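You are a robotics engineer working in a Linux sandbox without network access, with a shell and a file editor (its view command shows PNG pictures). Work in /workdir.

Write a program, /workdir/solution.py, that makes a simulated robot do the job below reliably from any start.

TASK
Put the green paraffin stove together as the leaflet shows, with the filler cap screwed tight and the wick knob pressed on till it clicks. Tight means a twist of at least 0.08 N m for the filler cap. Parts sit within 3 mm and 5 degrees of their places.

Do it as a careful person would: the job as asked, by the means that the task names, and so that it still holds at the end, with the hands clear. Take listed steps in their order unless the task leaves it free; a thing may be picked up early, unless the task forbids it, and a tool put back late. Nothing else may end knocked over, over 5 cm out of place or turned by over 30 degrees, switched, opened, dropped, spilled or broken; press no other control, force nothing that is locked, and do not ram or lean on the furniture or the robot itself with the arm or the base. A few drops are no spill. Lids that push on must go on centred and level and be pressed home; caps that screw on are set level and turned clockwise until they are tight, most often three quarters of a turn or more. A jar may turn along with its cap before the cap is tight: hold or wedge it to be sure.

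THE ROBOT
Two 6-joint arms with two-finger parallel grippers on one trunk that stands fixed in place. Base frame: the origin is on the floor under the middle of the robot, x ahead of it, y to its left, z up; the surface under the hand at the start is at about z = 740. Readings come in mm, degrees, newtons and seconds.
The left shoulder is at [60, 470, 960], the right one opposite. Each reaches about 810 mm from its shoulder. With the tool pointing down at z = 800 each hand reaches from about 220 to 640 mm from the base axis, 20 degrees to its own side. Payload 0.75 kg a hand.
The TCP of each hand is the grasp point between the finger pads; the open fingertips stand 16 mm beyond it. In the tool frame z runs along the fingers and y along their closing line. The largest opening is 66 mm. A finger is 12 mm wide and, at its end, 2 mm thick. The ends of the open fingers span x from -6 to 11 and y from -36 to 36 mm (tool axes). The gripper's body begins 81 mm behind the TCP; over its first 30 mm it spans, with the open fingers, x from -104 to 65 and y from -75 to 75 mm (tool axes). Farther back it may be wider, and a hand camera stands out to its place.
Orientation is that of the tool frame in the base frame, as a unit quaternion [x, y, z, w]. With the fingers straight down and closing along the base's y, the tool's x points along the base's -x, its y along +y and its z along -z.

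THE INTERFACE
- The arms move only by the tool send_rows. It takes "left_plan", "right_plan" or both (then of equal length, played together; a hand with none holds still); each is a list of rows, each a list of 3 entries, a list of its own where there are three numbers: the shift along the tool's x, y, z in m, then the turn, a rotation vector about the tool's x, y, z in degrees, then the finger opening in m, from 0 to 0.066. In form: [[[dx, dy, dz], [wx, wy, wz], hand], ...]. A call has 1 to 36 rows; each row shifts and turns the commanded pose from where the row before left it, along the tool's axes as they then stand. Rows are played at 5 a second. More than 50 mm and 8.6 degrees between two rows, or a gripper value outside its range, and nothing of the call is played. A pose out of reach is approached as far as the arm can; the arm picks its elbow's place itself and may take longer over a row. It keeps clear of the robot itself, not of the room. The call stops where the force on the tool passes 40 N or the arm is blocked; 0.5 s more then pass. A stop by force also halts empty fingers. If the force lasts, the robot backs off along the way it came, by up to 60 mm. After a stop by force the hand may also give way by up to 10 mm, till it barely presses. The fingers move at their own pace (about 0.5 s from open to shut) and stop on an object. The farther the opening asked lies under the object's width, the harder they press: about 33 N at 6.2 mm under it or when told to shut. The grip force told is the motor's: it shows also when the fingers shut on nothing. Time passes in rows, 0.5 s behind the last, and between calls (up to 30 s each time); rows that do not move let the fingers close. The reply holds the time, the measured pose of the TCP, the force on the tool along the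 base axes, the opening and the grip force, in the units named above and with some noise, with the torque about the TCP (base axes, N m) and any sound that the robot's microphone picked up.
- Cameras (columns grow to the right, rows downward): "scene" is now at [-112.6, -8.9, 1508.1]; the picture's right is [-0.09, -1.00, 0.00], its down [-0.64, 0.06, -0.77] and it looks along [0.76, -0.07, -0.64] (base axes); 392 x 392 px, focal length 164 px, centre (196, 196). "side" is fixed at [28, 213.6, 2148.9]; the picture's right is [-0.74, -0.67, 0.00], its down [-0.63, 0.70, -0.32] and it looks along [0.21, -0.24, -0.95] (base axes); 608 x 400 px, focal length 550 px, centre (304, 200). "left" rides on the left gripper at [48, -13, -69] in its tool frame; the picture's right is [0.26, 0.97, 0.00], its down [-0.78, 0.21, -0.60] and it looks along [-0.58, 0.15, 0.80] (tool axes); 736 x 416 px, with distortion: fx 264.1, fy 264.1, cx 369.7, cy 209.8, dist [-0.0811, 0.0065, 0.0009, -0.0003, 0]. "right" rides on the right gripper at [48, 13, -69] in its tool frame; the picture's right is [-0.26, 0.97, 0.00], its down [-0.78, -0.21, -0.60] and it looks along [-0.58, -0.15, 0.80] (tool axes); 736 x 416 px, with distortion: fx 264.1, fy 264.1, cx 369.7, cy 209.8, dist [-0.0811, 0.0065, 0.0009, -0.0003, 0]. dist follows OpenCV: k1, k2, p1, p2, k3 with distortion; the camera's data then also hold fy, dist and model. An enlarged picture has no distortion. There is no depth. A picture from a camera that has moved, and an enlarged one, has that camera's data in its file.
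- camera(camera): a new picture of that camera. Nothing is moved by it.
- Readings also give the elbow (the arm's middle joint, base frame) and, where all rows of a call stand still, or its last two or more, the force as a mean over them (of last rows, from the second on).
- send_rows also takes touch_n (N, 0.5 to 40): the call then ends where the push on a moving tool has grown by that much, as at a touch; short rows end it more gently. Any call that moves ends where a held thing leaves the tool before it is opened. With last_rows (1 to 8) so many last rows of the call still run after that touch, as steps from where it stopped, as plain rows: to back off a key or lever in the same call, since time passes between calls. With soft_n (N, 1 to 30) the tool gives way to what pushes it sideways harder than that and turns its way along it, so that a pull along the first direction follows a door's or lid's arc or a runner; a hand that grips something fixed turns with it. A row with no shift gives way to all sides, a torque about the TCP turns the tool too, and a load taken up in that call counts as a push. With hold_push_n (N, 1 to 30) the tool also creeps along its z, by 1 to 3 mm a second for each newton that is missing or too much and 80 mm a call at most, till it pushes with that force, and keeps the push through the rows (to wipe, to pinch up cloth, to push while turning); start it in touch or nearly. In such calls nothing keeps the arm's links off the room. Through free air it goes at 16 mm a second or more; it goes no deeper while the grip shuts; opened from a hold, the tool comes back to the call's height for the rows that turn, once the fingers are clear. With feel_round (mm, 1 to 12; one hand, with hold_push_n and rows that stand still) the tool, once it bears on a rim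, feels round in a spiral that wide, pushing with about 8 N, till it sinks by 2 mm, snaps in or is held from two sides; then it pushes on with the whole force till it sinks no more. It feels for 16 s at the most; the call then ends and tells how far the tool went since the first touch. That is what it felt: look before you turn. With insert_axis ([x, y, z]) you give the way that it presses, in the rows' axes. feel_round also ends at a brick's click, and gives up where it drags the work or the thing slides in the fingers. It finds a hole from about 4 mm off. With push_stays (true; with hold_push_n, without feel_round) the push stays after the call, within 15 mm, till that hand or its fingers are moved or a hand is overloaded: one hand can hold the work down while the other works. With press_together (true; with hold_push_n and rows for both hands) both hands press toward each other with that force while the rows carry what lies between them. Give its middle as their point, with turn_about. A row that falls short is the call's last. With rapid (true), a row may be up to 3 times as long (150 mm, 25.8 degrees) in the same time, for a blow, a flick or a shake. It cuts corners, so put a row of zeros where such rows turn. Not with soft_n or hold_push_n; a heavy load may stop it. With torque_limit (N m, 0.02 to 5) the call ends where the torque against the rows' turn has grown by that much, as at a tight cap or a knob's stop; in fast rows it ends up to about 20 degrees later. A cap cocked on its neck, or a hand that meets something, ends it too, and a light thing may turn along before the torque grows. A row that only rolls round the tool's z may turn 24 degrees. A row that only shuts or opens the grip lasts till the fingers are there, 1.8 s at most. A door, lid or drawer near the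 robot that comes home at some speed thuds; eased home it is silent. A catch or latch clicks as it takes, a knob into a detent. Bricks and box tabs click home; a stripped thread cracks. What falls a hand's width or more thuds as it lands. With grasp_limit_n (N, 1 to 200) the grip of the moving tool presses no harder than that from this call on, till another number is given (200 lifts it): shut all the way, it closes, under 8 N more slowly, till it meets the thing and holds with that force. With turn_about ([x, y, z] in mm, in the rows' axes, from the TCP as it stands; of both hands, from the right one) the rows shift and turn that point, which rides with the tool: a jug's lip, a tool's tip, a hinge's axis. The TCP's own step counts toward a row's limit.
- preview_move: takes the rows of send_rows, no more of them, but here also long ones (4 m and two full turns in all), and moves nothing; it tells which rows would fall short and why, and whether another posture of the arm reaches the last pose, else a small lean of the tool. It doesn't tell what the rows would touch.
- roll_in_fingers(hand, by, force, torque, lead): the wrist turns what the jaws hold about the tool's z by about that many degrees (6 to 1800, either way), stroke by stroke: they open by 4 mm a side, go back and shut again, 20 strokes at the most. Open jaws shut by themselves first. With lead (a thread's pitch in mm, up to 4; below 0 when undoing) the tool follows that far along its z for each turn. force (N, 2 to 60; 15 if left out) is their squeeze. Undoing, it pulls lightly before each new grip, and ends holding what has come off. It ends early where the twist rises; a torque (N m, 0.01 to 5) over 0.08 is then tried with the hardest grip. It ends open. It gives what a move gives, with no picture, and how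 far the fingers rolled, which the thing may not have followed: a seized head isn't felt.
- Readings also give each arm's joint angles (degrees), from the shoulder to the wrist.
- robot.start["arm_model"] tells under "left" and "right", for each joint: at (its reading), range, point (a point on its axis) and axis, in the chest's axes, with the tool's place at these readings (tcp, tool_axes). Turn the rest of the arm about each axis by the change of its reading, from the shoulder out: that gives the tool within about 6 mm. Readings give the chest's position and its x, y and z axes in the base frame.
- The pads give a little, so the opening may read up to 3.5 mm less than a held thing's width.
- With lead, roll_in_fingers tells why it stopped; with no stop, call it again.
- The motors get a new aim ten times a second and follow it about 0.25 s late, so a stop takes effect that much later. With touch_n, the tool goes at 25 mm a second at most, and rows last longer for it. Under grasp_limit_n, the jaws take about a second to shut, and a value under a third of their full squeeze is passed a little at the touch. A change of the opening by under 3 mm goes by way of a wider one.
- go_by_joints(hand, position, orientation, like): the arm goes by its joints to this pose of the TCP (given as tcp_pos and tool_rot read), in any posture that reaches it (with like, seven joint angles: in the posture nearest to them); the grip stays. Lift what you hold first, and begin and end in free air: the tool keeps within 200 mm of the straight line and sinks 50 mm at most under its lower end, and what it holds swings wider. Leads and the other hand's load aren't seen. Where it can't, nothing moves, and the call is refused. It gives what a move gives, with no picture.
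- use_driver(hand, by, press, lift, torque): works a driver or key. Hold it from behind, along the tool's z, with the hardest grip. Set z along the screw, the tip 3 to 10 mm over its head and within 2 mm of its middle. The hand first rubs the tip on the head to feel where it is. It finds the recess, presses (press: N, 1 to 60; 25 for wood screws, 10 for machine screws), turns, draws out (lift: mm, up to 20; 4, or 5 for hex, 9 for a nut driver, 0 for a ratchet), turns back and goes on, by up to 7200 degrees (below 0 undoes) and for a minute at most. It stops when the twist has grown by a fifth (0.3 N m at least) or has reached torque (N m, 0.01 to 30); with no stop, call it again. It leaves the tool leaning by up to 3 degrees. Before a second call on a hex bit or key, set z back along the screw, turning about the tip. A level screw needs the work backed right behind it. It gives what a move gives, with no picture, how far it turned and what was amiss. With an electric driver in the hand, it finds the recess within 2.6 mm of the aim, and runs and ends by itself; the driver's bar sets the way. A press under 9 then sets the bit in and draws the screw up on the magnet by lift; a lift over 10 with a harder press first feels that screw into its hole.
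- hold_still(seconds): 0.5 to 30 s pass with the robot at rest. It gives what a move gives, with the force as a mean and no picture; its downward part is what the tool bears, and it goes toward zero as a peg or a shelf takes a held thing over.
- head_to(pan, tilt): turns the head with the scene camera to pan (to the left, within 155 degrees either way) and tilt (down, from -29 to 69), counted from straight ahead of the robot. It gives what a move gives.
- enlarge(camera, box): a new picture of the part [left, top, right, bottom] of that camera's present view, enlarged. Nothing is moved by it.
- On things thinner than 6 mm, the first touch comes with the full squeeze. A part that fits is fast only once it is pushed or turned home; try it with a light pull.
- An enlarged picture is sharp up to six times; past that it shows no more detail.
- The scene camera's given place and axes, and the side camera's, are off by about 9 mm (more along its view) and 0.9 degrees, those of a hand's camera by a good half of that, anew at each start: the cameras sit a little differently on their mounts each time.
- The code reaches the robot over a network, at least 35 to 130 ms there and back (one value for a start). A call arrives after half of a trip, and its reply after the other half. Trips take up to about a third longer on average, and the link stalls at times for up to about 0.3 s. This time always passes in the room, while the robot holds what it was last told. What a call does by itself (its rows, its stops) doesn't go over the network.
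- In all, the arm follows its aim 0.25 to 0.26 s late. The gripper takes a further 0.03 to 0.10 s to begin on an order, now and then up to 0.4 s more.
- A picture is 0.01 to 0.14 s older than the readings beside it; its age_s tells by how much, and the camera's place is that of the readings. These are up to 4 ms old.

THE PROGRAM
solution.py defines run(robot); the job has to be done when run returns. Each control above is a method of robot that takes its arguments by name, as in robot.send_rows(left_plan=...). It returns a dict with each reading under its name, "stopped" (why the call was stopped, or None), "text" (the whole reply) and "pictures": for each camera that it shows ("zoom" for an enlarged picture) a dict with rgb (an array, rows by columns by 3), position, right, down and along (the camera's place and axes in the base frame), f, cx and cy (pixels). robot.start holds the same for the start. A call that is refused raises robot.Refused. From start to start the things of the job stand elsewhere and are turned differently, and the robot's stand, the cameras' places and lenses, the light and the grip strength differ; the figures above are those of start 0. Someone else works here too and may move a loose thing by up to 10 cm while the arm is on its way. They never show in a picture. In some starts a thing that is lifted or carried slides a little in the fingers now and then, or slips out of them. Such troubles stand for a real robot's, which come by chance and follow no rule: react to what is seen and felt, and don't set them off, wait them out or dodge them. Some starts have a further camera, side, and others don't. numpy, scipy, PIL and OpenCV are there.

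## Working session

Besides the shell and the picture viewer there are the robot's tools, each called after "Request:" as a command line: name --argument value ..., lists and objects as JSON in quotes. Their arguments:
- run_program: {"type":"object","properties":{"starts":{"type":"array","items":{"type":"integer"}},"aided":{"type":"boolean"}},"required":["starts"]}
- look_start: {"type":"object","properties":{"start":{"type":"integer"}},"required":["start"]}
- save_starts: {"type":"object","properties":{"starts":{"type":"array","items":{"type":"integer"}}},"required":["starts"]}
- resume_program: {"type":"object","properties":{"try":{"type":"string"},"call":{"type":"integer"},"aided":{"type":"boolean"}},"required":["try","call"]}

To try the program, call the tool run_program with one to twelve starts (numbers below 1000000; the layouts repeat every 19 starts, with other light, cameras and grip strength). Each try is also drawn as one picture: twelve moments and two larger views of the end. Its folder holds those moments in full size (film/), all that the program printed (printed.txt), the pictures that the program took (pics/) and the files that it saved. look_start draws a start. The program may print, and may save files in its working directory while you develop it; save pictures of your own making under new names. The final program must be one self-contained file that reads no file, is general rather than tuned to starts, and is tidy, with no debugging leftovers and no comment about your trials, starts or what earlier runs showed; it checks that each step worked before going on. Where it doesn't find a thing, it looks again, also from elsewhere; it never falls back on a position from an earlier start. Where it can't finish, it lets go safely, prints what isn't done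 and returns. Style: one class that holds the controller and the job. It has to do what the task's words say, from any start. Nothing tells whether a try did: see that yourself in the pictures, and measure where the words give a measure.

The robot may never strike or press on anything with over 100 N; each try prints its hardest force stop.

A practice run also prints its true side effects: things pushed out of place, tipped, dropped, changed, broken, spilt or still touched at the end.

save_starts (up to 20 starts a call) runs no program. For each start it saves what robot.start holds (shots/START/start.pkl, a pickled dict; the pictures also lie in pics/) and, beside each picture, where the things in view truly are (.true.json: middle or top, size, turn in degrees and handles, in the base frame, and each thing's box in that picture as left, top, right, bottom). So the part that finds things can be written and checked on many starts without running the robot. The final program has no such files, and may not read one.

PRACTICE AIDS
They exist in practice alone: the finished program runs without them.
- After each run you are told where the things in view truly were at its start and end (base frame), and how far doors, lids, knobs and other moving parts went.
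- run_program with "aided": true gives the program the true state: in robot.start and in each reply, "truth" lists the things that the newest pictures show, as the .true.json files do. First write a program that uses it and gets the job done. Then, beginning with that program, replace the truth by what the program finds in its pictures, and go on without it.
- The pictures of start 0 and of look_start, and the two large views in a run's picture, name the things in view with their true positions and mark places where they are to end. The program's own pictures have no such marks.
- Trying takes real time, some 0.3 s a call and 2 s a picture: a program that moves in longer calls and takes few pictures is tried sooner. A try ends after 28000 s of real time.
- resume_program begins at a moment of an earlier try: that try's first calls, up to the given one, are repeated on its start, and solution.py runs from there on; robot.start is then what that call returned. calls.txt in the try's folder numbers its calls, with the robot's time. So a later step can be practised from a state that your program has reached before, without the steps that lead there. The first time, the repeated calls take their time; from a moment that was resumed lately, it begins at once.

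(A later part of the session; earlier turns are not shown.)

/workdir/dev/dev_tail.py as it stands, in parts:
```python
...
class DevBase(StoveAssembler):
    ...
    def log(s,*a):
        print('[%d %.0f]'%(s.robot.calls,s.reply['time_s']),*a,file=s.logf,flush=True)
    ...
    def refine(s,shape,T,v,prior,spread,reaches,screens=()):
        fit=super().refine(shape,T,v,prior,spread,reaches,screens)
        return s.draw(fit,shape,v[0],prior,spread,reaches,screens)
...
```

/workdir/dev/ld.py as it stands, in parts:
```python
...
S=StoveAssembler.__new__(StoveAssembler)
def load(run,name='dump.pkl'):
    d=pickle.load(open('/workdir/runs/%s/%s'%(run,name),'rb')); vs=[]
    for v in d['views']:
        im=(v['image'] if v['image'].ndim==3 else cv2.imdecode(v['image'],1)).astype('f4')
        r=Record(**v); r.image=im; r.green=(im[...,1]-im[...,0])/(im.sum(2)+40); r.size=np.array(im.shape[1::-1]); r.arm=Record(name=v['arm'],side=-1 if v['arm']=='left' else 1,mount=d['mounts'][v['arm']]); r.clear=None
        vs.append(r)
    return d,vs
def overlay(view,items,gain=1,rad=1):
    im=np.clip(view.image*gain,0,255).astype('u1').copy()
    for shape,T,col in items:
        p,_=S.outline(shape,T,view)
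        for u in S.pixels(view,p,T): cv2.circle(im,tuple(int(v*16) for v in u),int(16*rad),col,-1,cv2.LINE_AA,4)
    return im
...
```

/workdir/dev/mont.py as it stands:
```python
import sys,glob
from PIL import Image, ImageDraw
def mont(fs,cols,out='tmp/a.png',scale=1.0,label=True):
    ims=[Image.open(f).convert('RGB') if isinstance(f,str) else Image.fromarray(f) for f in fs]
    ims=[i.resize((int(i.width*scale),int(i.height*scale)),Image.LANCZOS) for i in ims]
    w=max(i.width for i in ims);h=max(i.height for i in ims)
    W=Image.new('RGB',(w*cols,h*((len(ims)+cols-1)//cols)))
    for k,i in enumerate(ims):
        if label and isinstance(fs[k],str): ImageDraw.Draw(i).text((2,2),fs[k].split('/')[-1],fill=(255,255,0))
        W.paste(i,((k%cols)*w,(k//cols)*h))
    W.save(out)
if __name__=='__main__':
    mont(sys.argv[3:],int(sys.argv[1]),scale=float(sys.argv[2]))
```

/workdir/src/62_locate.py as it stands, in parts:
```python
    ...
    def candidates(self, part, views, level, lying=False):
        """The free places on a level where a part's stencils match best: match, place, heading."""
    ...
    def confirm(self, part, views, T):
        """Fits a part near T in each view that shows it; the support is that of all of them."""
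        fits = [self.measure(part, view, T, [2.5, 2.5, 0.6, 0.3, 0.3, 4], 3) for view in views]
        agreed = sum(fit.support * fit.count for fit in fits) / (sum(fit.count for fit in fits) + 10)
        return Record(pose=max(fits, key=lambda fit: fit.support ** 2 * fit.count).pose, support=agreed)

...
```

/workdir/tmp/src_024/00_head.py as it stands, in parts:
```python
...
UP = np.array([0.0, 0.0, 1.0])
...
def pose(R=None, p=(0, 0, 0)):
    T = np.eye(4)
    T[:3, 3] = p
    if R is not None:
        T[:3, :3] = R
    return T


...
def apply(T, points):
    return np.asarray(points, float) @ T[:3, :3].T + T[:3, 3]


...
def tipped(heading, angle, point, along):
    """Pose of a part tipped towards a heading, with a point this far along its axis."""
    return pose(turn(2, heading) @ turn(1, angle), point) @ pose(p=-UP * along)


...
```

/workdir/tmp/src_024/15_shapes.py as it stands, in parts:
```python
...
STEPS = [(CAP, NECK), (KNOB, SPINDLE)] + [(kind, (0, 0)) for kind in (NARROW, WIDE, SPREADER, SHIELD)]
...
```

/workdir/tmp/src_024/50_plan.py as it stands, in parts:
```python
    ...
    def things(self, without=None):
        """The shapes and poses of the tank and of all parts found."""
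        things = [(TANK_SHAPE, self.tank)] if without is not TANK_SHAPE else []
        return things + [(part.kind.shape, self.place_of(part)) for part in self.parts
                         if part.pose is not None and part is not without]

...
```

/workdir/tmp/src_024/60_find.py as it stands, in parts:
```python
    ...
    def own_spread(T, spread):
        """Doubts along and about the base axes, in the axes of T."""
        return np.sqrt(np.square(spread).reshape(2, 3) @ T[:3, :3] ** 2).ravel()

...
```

View /workdir/tmp/a.png

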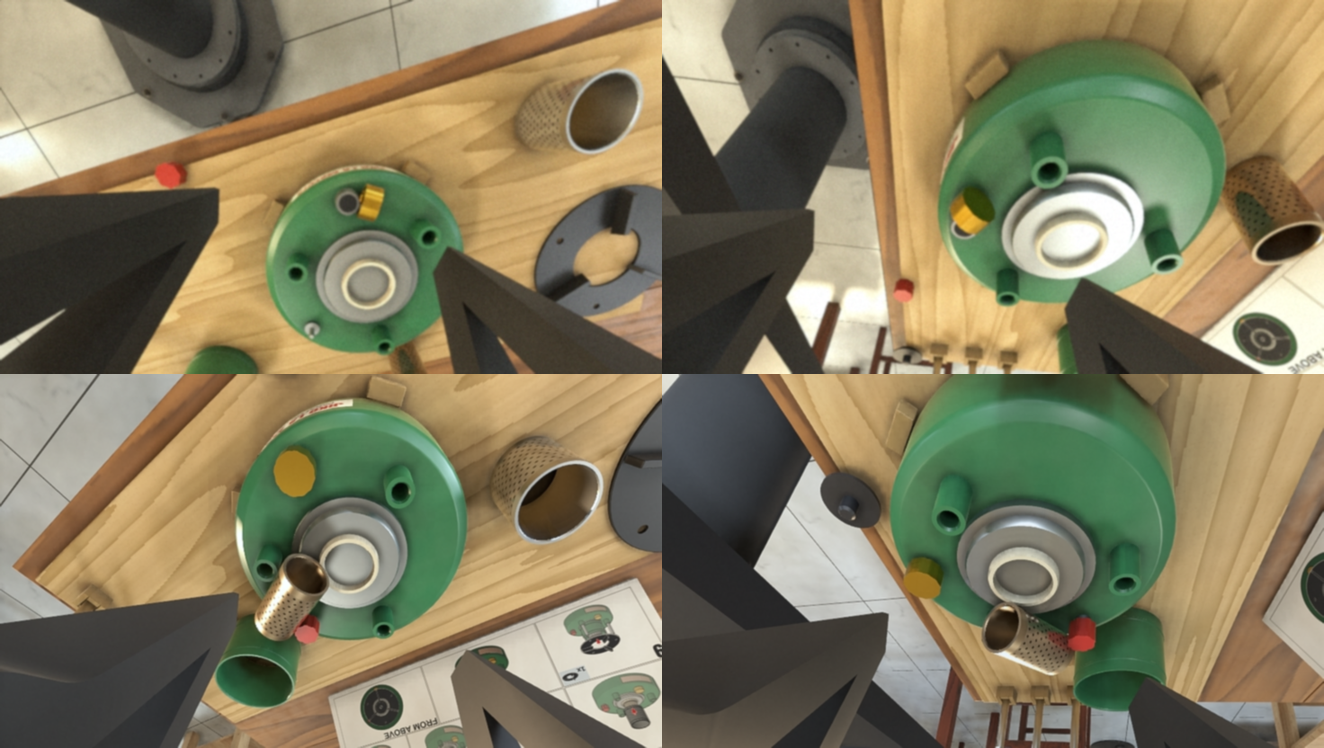

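```bash
cd /workdir && cat > tmp/c3.py <<'E'
exec(open('dev/ld.py').read())
import re,time
def setup(run,i):
    d,vs=load(run); L=open('runs/%s/log.txt'%run).read(); marks=pickle.load(open('runs/%s/marks.pkl'%run,'rb')); st=marks['part%d'%i][1]
    n=int(re.findall(r'\[(\d+) \d+\] DROPPED',L)[-1]); sv=[v for v in vs if v.tag and v.n>n]
    S.tank=d['tank']; S.board=d['board']; S.arms=[]; S.holders=st['holders']
    S.parts=[Record(kind=k,**p) for (k,_),p in zip(STEPS,st['parts'])]
    part=S.parts[i]; part.pose=None; part.goal=pose(p=(*STEPS[i][1],part.kind.seat)); return part,sv
if __name__=='__main__':
  ims=[]
  for run,i,true in (('028_start9',0,(-78,18,75)),('028_start12',2,(-5,-62,90))):
    part,sv=setup(run,i); radius,length=part.kind.rim
    for views in (sv[:2],sv[11:13]):
        lv=S.tank[2,3]+60
        for lying in (True,False):
            print(run,lying,[(round(float(m),2),(p-S.tank[:3,3])[:2].round(),h) for m,p,h in S.candidates(part,views,lv,lying)[:3]])
        fits=[]; t=time.time()
        for m,p,h in S.candidates(part,views,lv,True)[:2]:
            for end in (0,180):
              for ang,rise in ((90,10),(70,6),(70,14),(110,6),(110,14),(50,8),(130,8)):
                T=tipped(h+end,ang,p+UP*(radius+rise*(radius/21)**2),length/2)
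                f=S.refine(part.kind.shape,T,views,T,S.own_spread(T,[5,5,5,10,10,10]),(6,5,4,3,2,1.5,1),S.things(part)); fits.append((f.support*f.count/(f.count+60),f,ang,rise))
        fits.sort(key=lambda f:-f[0])
        for sc,f,ang,rise in fits[:3]: print('   %.2f'%sc,'%.2f'%S.confirm(part,views,f.pose).support,(apply(f.pose,UP*length/2)-S.tank[:3,3]).round(),f.pose[:3,2],ang,rise,'true',true)
        ims+=[overlay(v,[(part.kind.shape,fits[0][1].pose,(255,0,255))]) for v in views]
  mont(ims,2,scale=0.8)
E
python3 tmp/c3.py
```

```text
028_start9 True [(0.49, array([-77.,  22.]), 170), (0.48, array([-57.,  37.]), 140), (0.48, array([-43., -55.]), 145)]
028_start9 False [(0.31, array([-77.,  21.]), None), (0.31, array([-86.,   0.]), None), (0.27, array([-36., -58.]), None)]
   0.27 0.36 [-77.  22.  78.] [-0.64  0.04 -0.77] 130 8 true (-78, 18, 75)
   0.26 0.36 [-77.  22.  78.] [ 0.64 -0.05  0.77] 50 8 true (-78, 18, 75)
   0.23 0.29 [-79.  23.  80.] [-0.78  0.04  0.63] 50 8 true (-78, 18, 75)
028_start9 True [(0.43, array([-81.,  -9.]), 30), (0.41, array([-30., -53.]), 125), (0.39, array([-83.,   6.]), 170)]
028_start9 False [(0.29, array([-79.,  -8.]), None), (0.28, array([-37., -66.]), None), (0.19, array([-78.,  23.]), None)]
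   0.20 0.30 [-82.  -7.  80.] [-0.66 -0.44 -0.6 ] 130 8 true (-78, 18, 75)
   0.20 0.28 [-83.  -6.  79.] [ 0.6   0.43 -0.67] 130 8 true (-78, 18, 75)
   0.20 0.28 [-83.  -6.  79.] [-0.6  -0.43  0.67] 50 8 true (-78, 18, 75)
028_start12 True [(0.3, array([  6., -72.]), 90), (0.22, array([-17., -64.]), 170), (0.2, array([-28., -52.]), 140)]
028_start12 False [(0.22, array([-85.,  52.]), None), (0.21, array([-42.,  76.]), None), (0.18, array([-66.,  67.]), None)]
   0.24 0.29 [  5. -70.  92.] [-0.03 -0.73 -0.68] 130 8 true (-5, -62, 90)
   0.23 0.26 [-16. -63.  90.] [ 0.7  -0.07  0.71] 50 8 true (-5, -62, 90)
   0.23 0.30 [-15. -68.  88.] [-0.7   0.17  0.7 ] 50 8 true (-5, -62, 90)
028_start12 True [(0.36, array([ -2., -76.]), 35), (0.34, array([-17., -74.]), 140), (0.34, array([-15., -55.]), 30)]
028_start12 False [(0.2, array([18., 75.]), None), (0.15, array([-73., -53.]), None), (0.14, array([ 33., -66.]), None)]
   0.20 0.24 [ -2. -75.  90.] [ 0.62  0.49 -0.61] 130 8 true (-5, -62, 90)
   0.19 0.22 [-15. -71.  91.] [ 0.76 -0.54 -0.36] 110 14 true (-5, -62, 90)
   0.18 0.21 [ -2. -75.  90.] [-0.62 -0.49  0.62] 50 8 true (-5, -62, 90)
```

View /workdir/tmp/a.png

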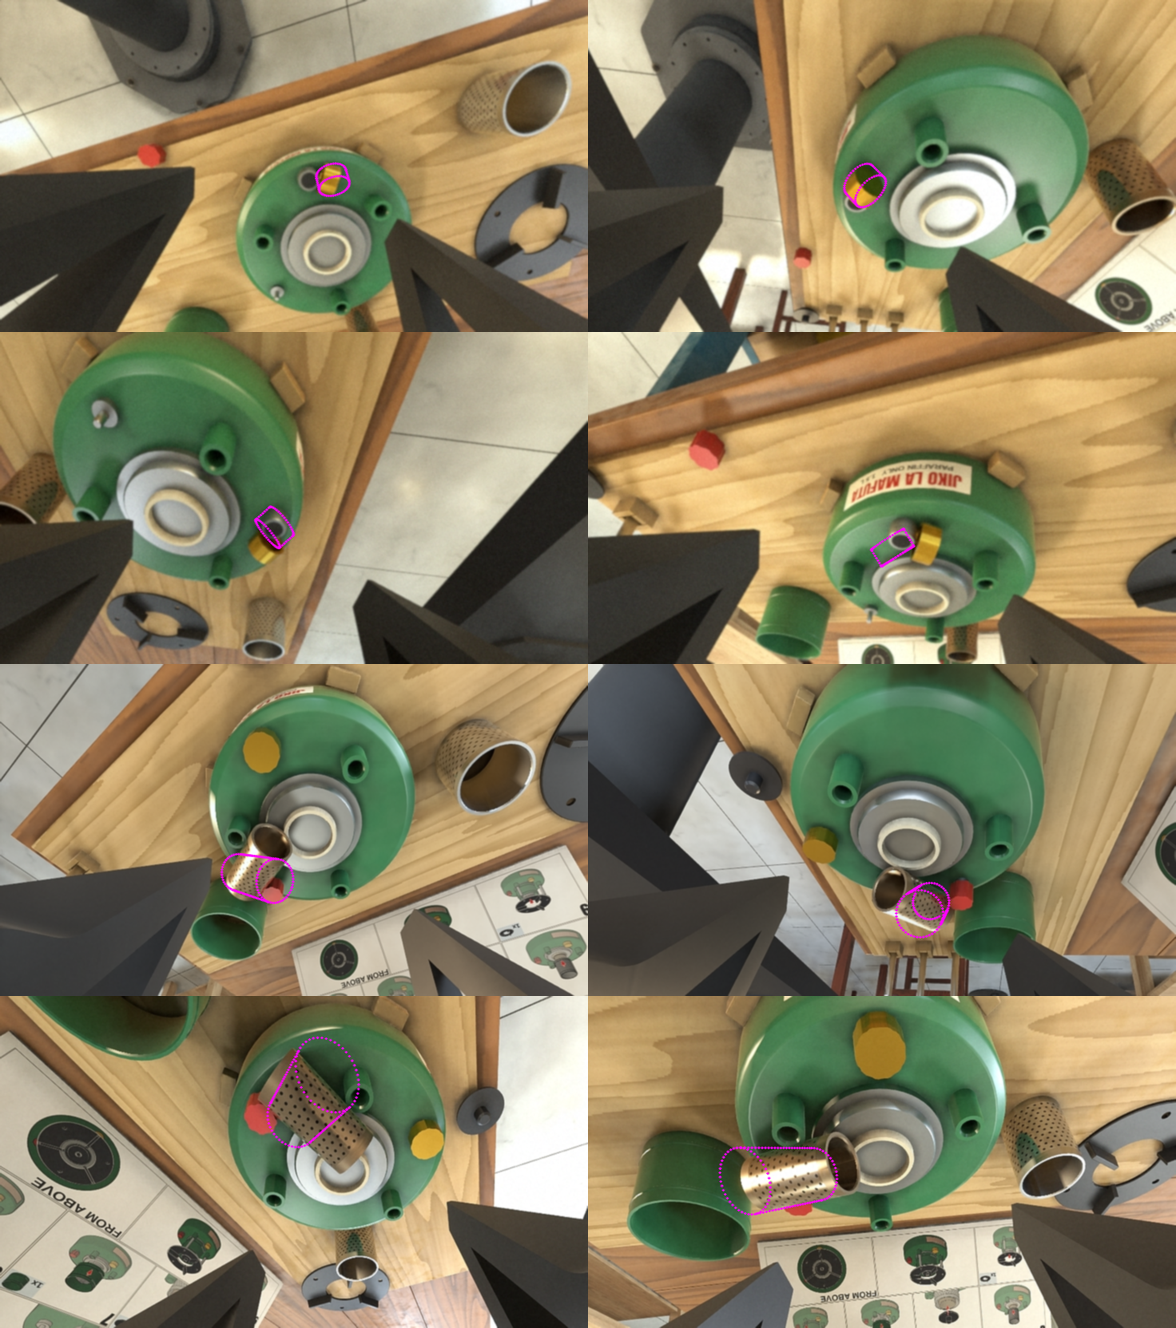

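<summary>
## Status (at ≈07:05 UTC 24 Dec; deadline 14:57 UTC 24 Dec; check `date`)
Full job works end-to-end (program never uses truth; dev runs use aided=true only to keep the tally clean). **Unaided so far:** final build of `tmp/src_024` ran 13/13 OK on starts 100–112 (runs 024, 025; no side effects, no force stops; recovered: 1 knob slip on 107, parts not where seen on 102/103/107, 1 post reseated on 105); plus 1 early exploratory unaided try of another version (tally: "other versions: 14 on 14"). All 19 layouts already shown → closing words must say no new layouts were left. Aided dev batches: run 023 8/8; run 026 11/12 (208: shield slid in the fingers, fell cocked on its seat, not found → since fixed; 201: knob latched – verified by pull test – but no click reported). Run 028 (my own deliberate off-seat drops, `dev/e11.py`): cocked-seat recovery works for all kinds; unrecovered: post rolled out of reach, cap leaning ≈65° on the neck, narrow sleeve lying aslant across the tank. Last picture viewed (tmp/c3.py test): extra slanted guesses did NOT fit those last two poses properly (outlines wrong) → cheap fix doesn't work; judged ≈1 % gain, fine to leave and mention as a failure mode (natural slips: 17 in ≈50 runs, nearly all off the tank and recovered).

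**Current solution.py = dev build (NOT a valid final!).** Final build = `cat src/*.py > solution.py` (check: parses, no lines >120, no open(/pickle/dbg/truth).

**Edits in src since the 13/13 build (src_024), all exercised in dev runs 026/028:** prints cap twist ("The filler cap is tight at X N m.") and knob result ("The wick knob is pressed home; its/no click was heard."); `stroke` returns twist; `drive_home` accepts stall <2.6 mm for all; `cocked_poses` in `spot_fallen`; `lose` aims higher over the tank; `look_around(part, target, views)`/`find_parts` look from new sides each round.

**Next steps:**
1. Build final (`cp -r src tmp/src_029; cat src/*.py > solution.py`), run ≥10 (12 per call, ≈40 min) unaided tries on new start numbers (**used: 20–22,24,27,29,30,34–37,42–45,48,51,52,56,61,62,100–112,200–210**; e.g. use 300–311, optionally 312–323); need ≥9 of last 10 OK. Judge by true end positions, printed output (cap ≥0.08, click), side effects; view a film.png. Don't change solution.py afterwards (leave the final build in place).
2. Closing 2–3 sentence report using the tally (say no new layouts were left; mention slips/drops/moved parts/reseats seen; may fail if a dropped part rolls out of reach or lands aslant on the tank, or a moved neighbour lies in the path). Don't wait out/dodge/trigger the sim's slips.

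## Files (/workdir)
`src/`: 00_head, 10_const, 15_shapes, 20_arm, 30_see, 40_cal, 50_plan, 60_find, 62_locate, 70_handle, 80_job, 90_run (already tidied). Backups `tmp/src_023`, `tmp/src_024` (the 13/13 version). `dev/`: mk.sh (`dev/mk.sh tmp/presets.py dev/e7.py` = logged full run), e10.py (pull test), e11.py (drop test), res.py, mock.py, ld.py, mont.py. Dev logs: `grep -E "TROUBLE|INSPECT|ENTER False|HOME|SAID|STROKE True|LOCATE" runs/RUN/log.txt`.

```bash
cd /workdir && ls && ls src tmp | head -80 && diff -r src tmp/src_024 | head -150
```

```text
dev
pics
runs
shots
solution.py
src
start0
tmp
src:
00_head.py
10_const.py
15_shapes.py
20_arm.py
30_see.py
40_cal.py
50_plan.py
60_find.py
62_locate.py
70_handle.py
80_job.py
90_run.py

tmp:
62_old.py
a.png
b.png
b.py
c.png
c1.py
c2.py
c3.py
cal1.pkl
final.py
l1.py
l2.py
m1.pkl
m1.txt
m2.txt
m6.py
o1.txt
o2.txt
presets.py
sl.py
src_017
src_018
src_019
src_021
src_022
src_023
src_024
state.py
t.py
t1.pkl
t2.pkl
t3.pkl
u.py
v1.py
v2.py
v3.py
diff -r src/62_locate.py tmp/src_024/62_locate.py
111,119d110
<     def cocked_poses(self, part):
<         """Poses of a part that has caught on the edge of its seat."""
<         if part.goal is None:
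<             return []
<         angle = min(np.degrees(part.kind.entry / part.kind.rim[0] / 2), 10)
<         return [self.tank @ lifted(part.goal, part.kind.entry / 2) @ tipped(heading, angle, (0, 0, 0), 0)
<                 @ pose(p=(offset, 0, 0)) @ pose(turn(2, -heading))
<                 for offset in (2, 7, 12) for heading in range(0, 360, 30)]
< 
121,122c112,113
<         """The fit of a part lying or leaning on one of these levels or on its seat, if the views show it so."""
<         (radius, length), guesses = part.kind.rim, [(0.3, T, 6) for T in self.cocked_poses(part)]
---
>         """The fit of a part lying or leaning on one of these levels, if the views show it so."""
>         (radius, length), guesses = part.kind.rim, []
151,153c142,144
<     def look_around(self, part, target, views):
<         """Looks for a part, standing or fallen, in two more pictures of what is around a target."""
<         part.pose = None
---
>     def look_around(self, part, target):
>         """Looks for a part, standing or fallen, in two pictures of the ground around a target."""
>         views, part.pose = [], None
156c147
<         self.locate(part, views[-2:], True)
---
>         self.locate(part, views, True)
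162c153
<         """Looks for the missing parts around their last places and all over the board, from new sides each time."""
---
>         """Looks for the missing parts, around their last places and then all over the board."""
163a155,158
>         for part in self.missing():
>             last, part.last = part.last, None
>             if last is not None:
>                 self.look_around(part, last)
165,167d159
<             for part in self.missing():
<                 if part.last is not None:
<                     self.look_around(part, part.last, views)
176c168
<                         self.look_around(part, apply(part.pose, UP * part.kind.rim[1] / 2), [])
---
>                         self.look_around(part, apply(part.pose, UP * part.kind.rim[1] / 2))
184,188c176,178
<         """Notes that a part isn't where it was thought to be, and where to look for it first."""
<         place = self.place_of(part)[:3, 3]
<         over_tank = self.levels(place[None])[0] > self.tank[2, 3]
<         height = part.kind.seat + part.kind.rim[1] / 2 if over_tank else 25
<         part.pose, part.last = None, np.r_[place[:2], self.tank[2, 3] + height]
---
>         """Notes that a part isn't where it was thought to be."""
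>         part.last = np.r_[self.place_of(part)[:2, 3], self.tank[2, 3] + 25]
>         part.pose = None
diff -r src/70_handle.py tmp/src_024/70_handle.py
184c184
<                 return height < 2.6
---
>                 return height < (1.2 if knob else 2.6)
diff -r src/80_job.py tmp/src_024/80_job.py
18c18
<         """Turns the held cap as far as the wrist goes; returns its twist if it got tight on the way."""
---
>         """Turns the held cap as far as the wrist goes; True if it got tight on the way."""
26,31c26,29
<             while resists and self.grips(arm) and self.roll_room(arm, 1) > -4:
<                 twist, trials = self.twist(arm), trials - 1
<                 resists = twist > CAP_TWIST
<                 if resists and trials == 0:
<                     return twist
<         return None
---
>             if resists and all(self.grips(arm) and self.roll_room(arm, 1) > -4 and self.twist(arm) > CAP_TWIST
>                                for _ in range(trials)):
>                 return True
>         return False
64,65c62
<             twist = self.stroke(arm)
<             if twist is not None:
---
>             if self.stroke(arm):
69d65
<                     print("The filler cap is tight at %.2f N m." % twist)
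158,159d153
<                 if kind is KNOB:
<                     print("The wick knob is pressed home; %s click was heard." % ("its" if self.clicked else "no"))
```

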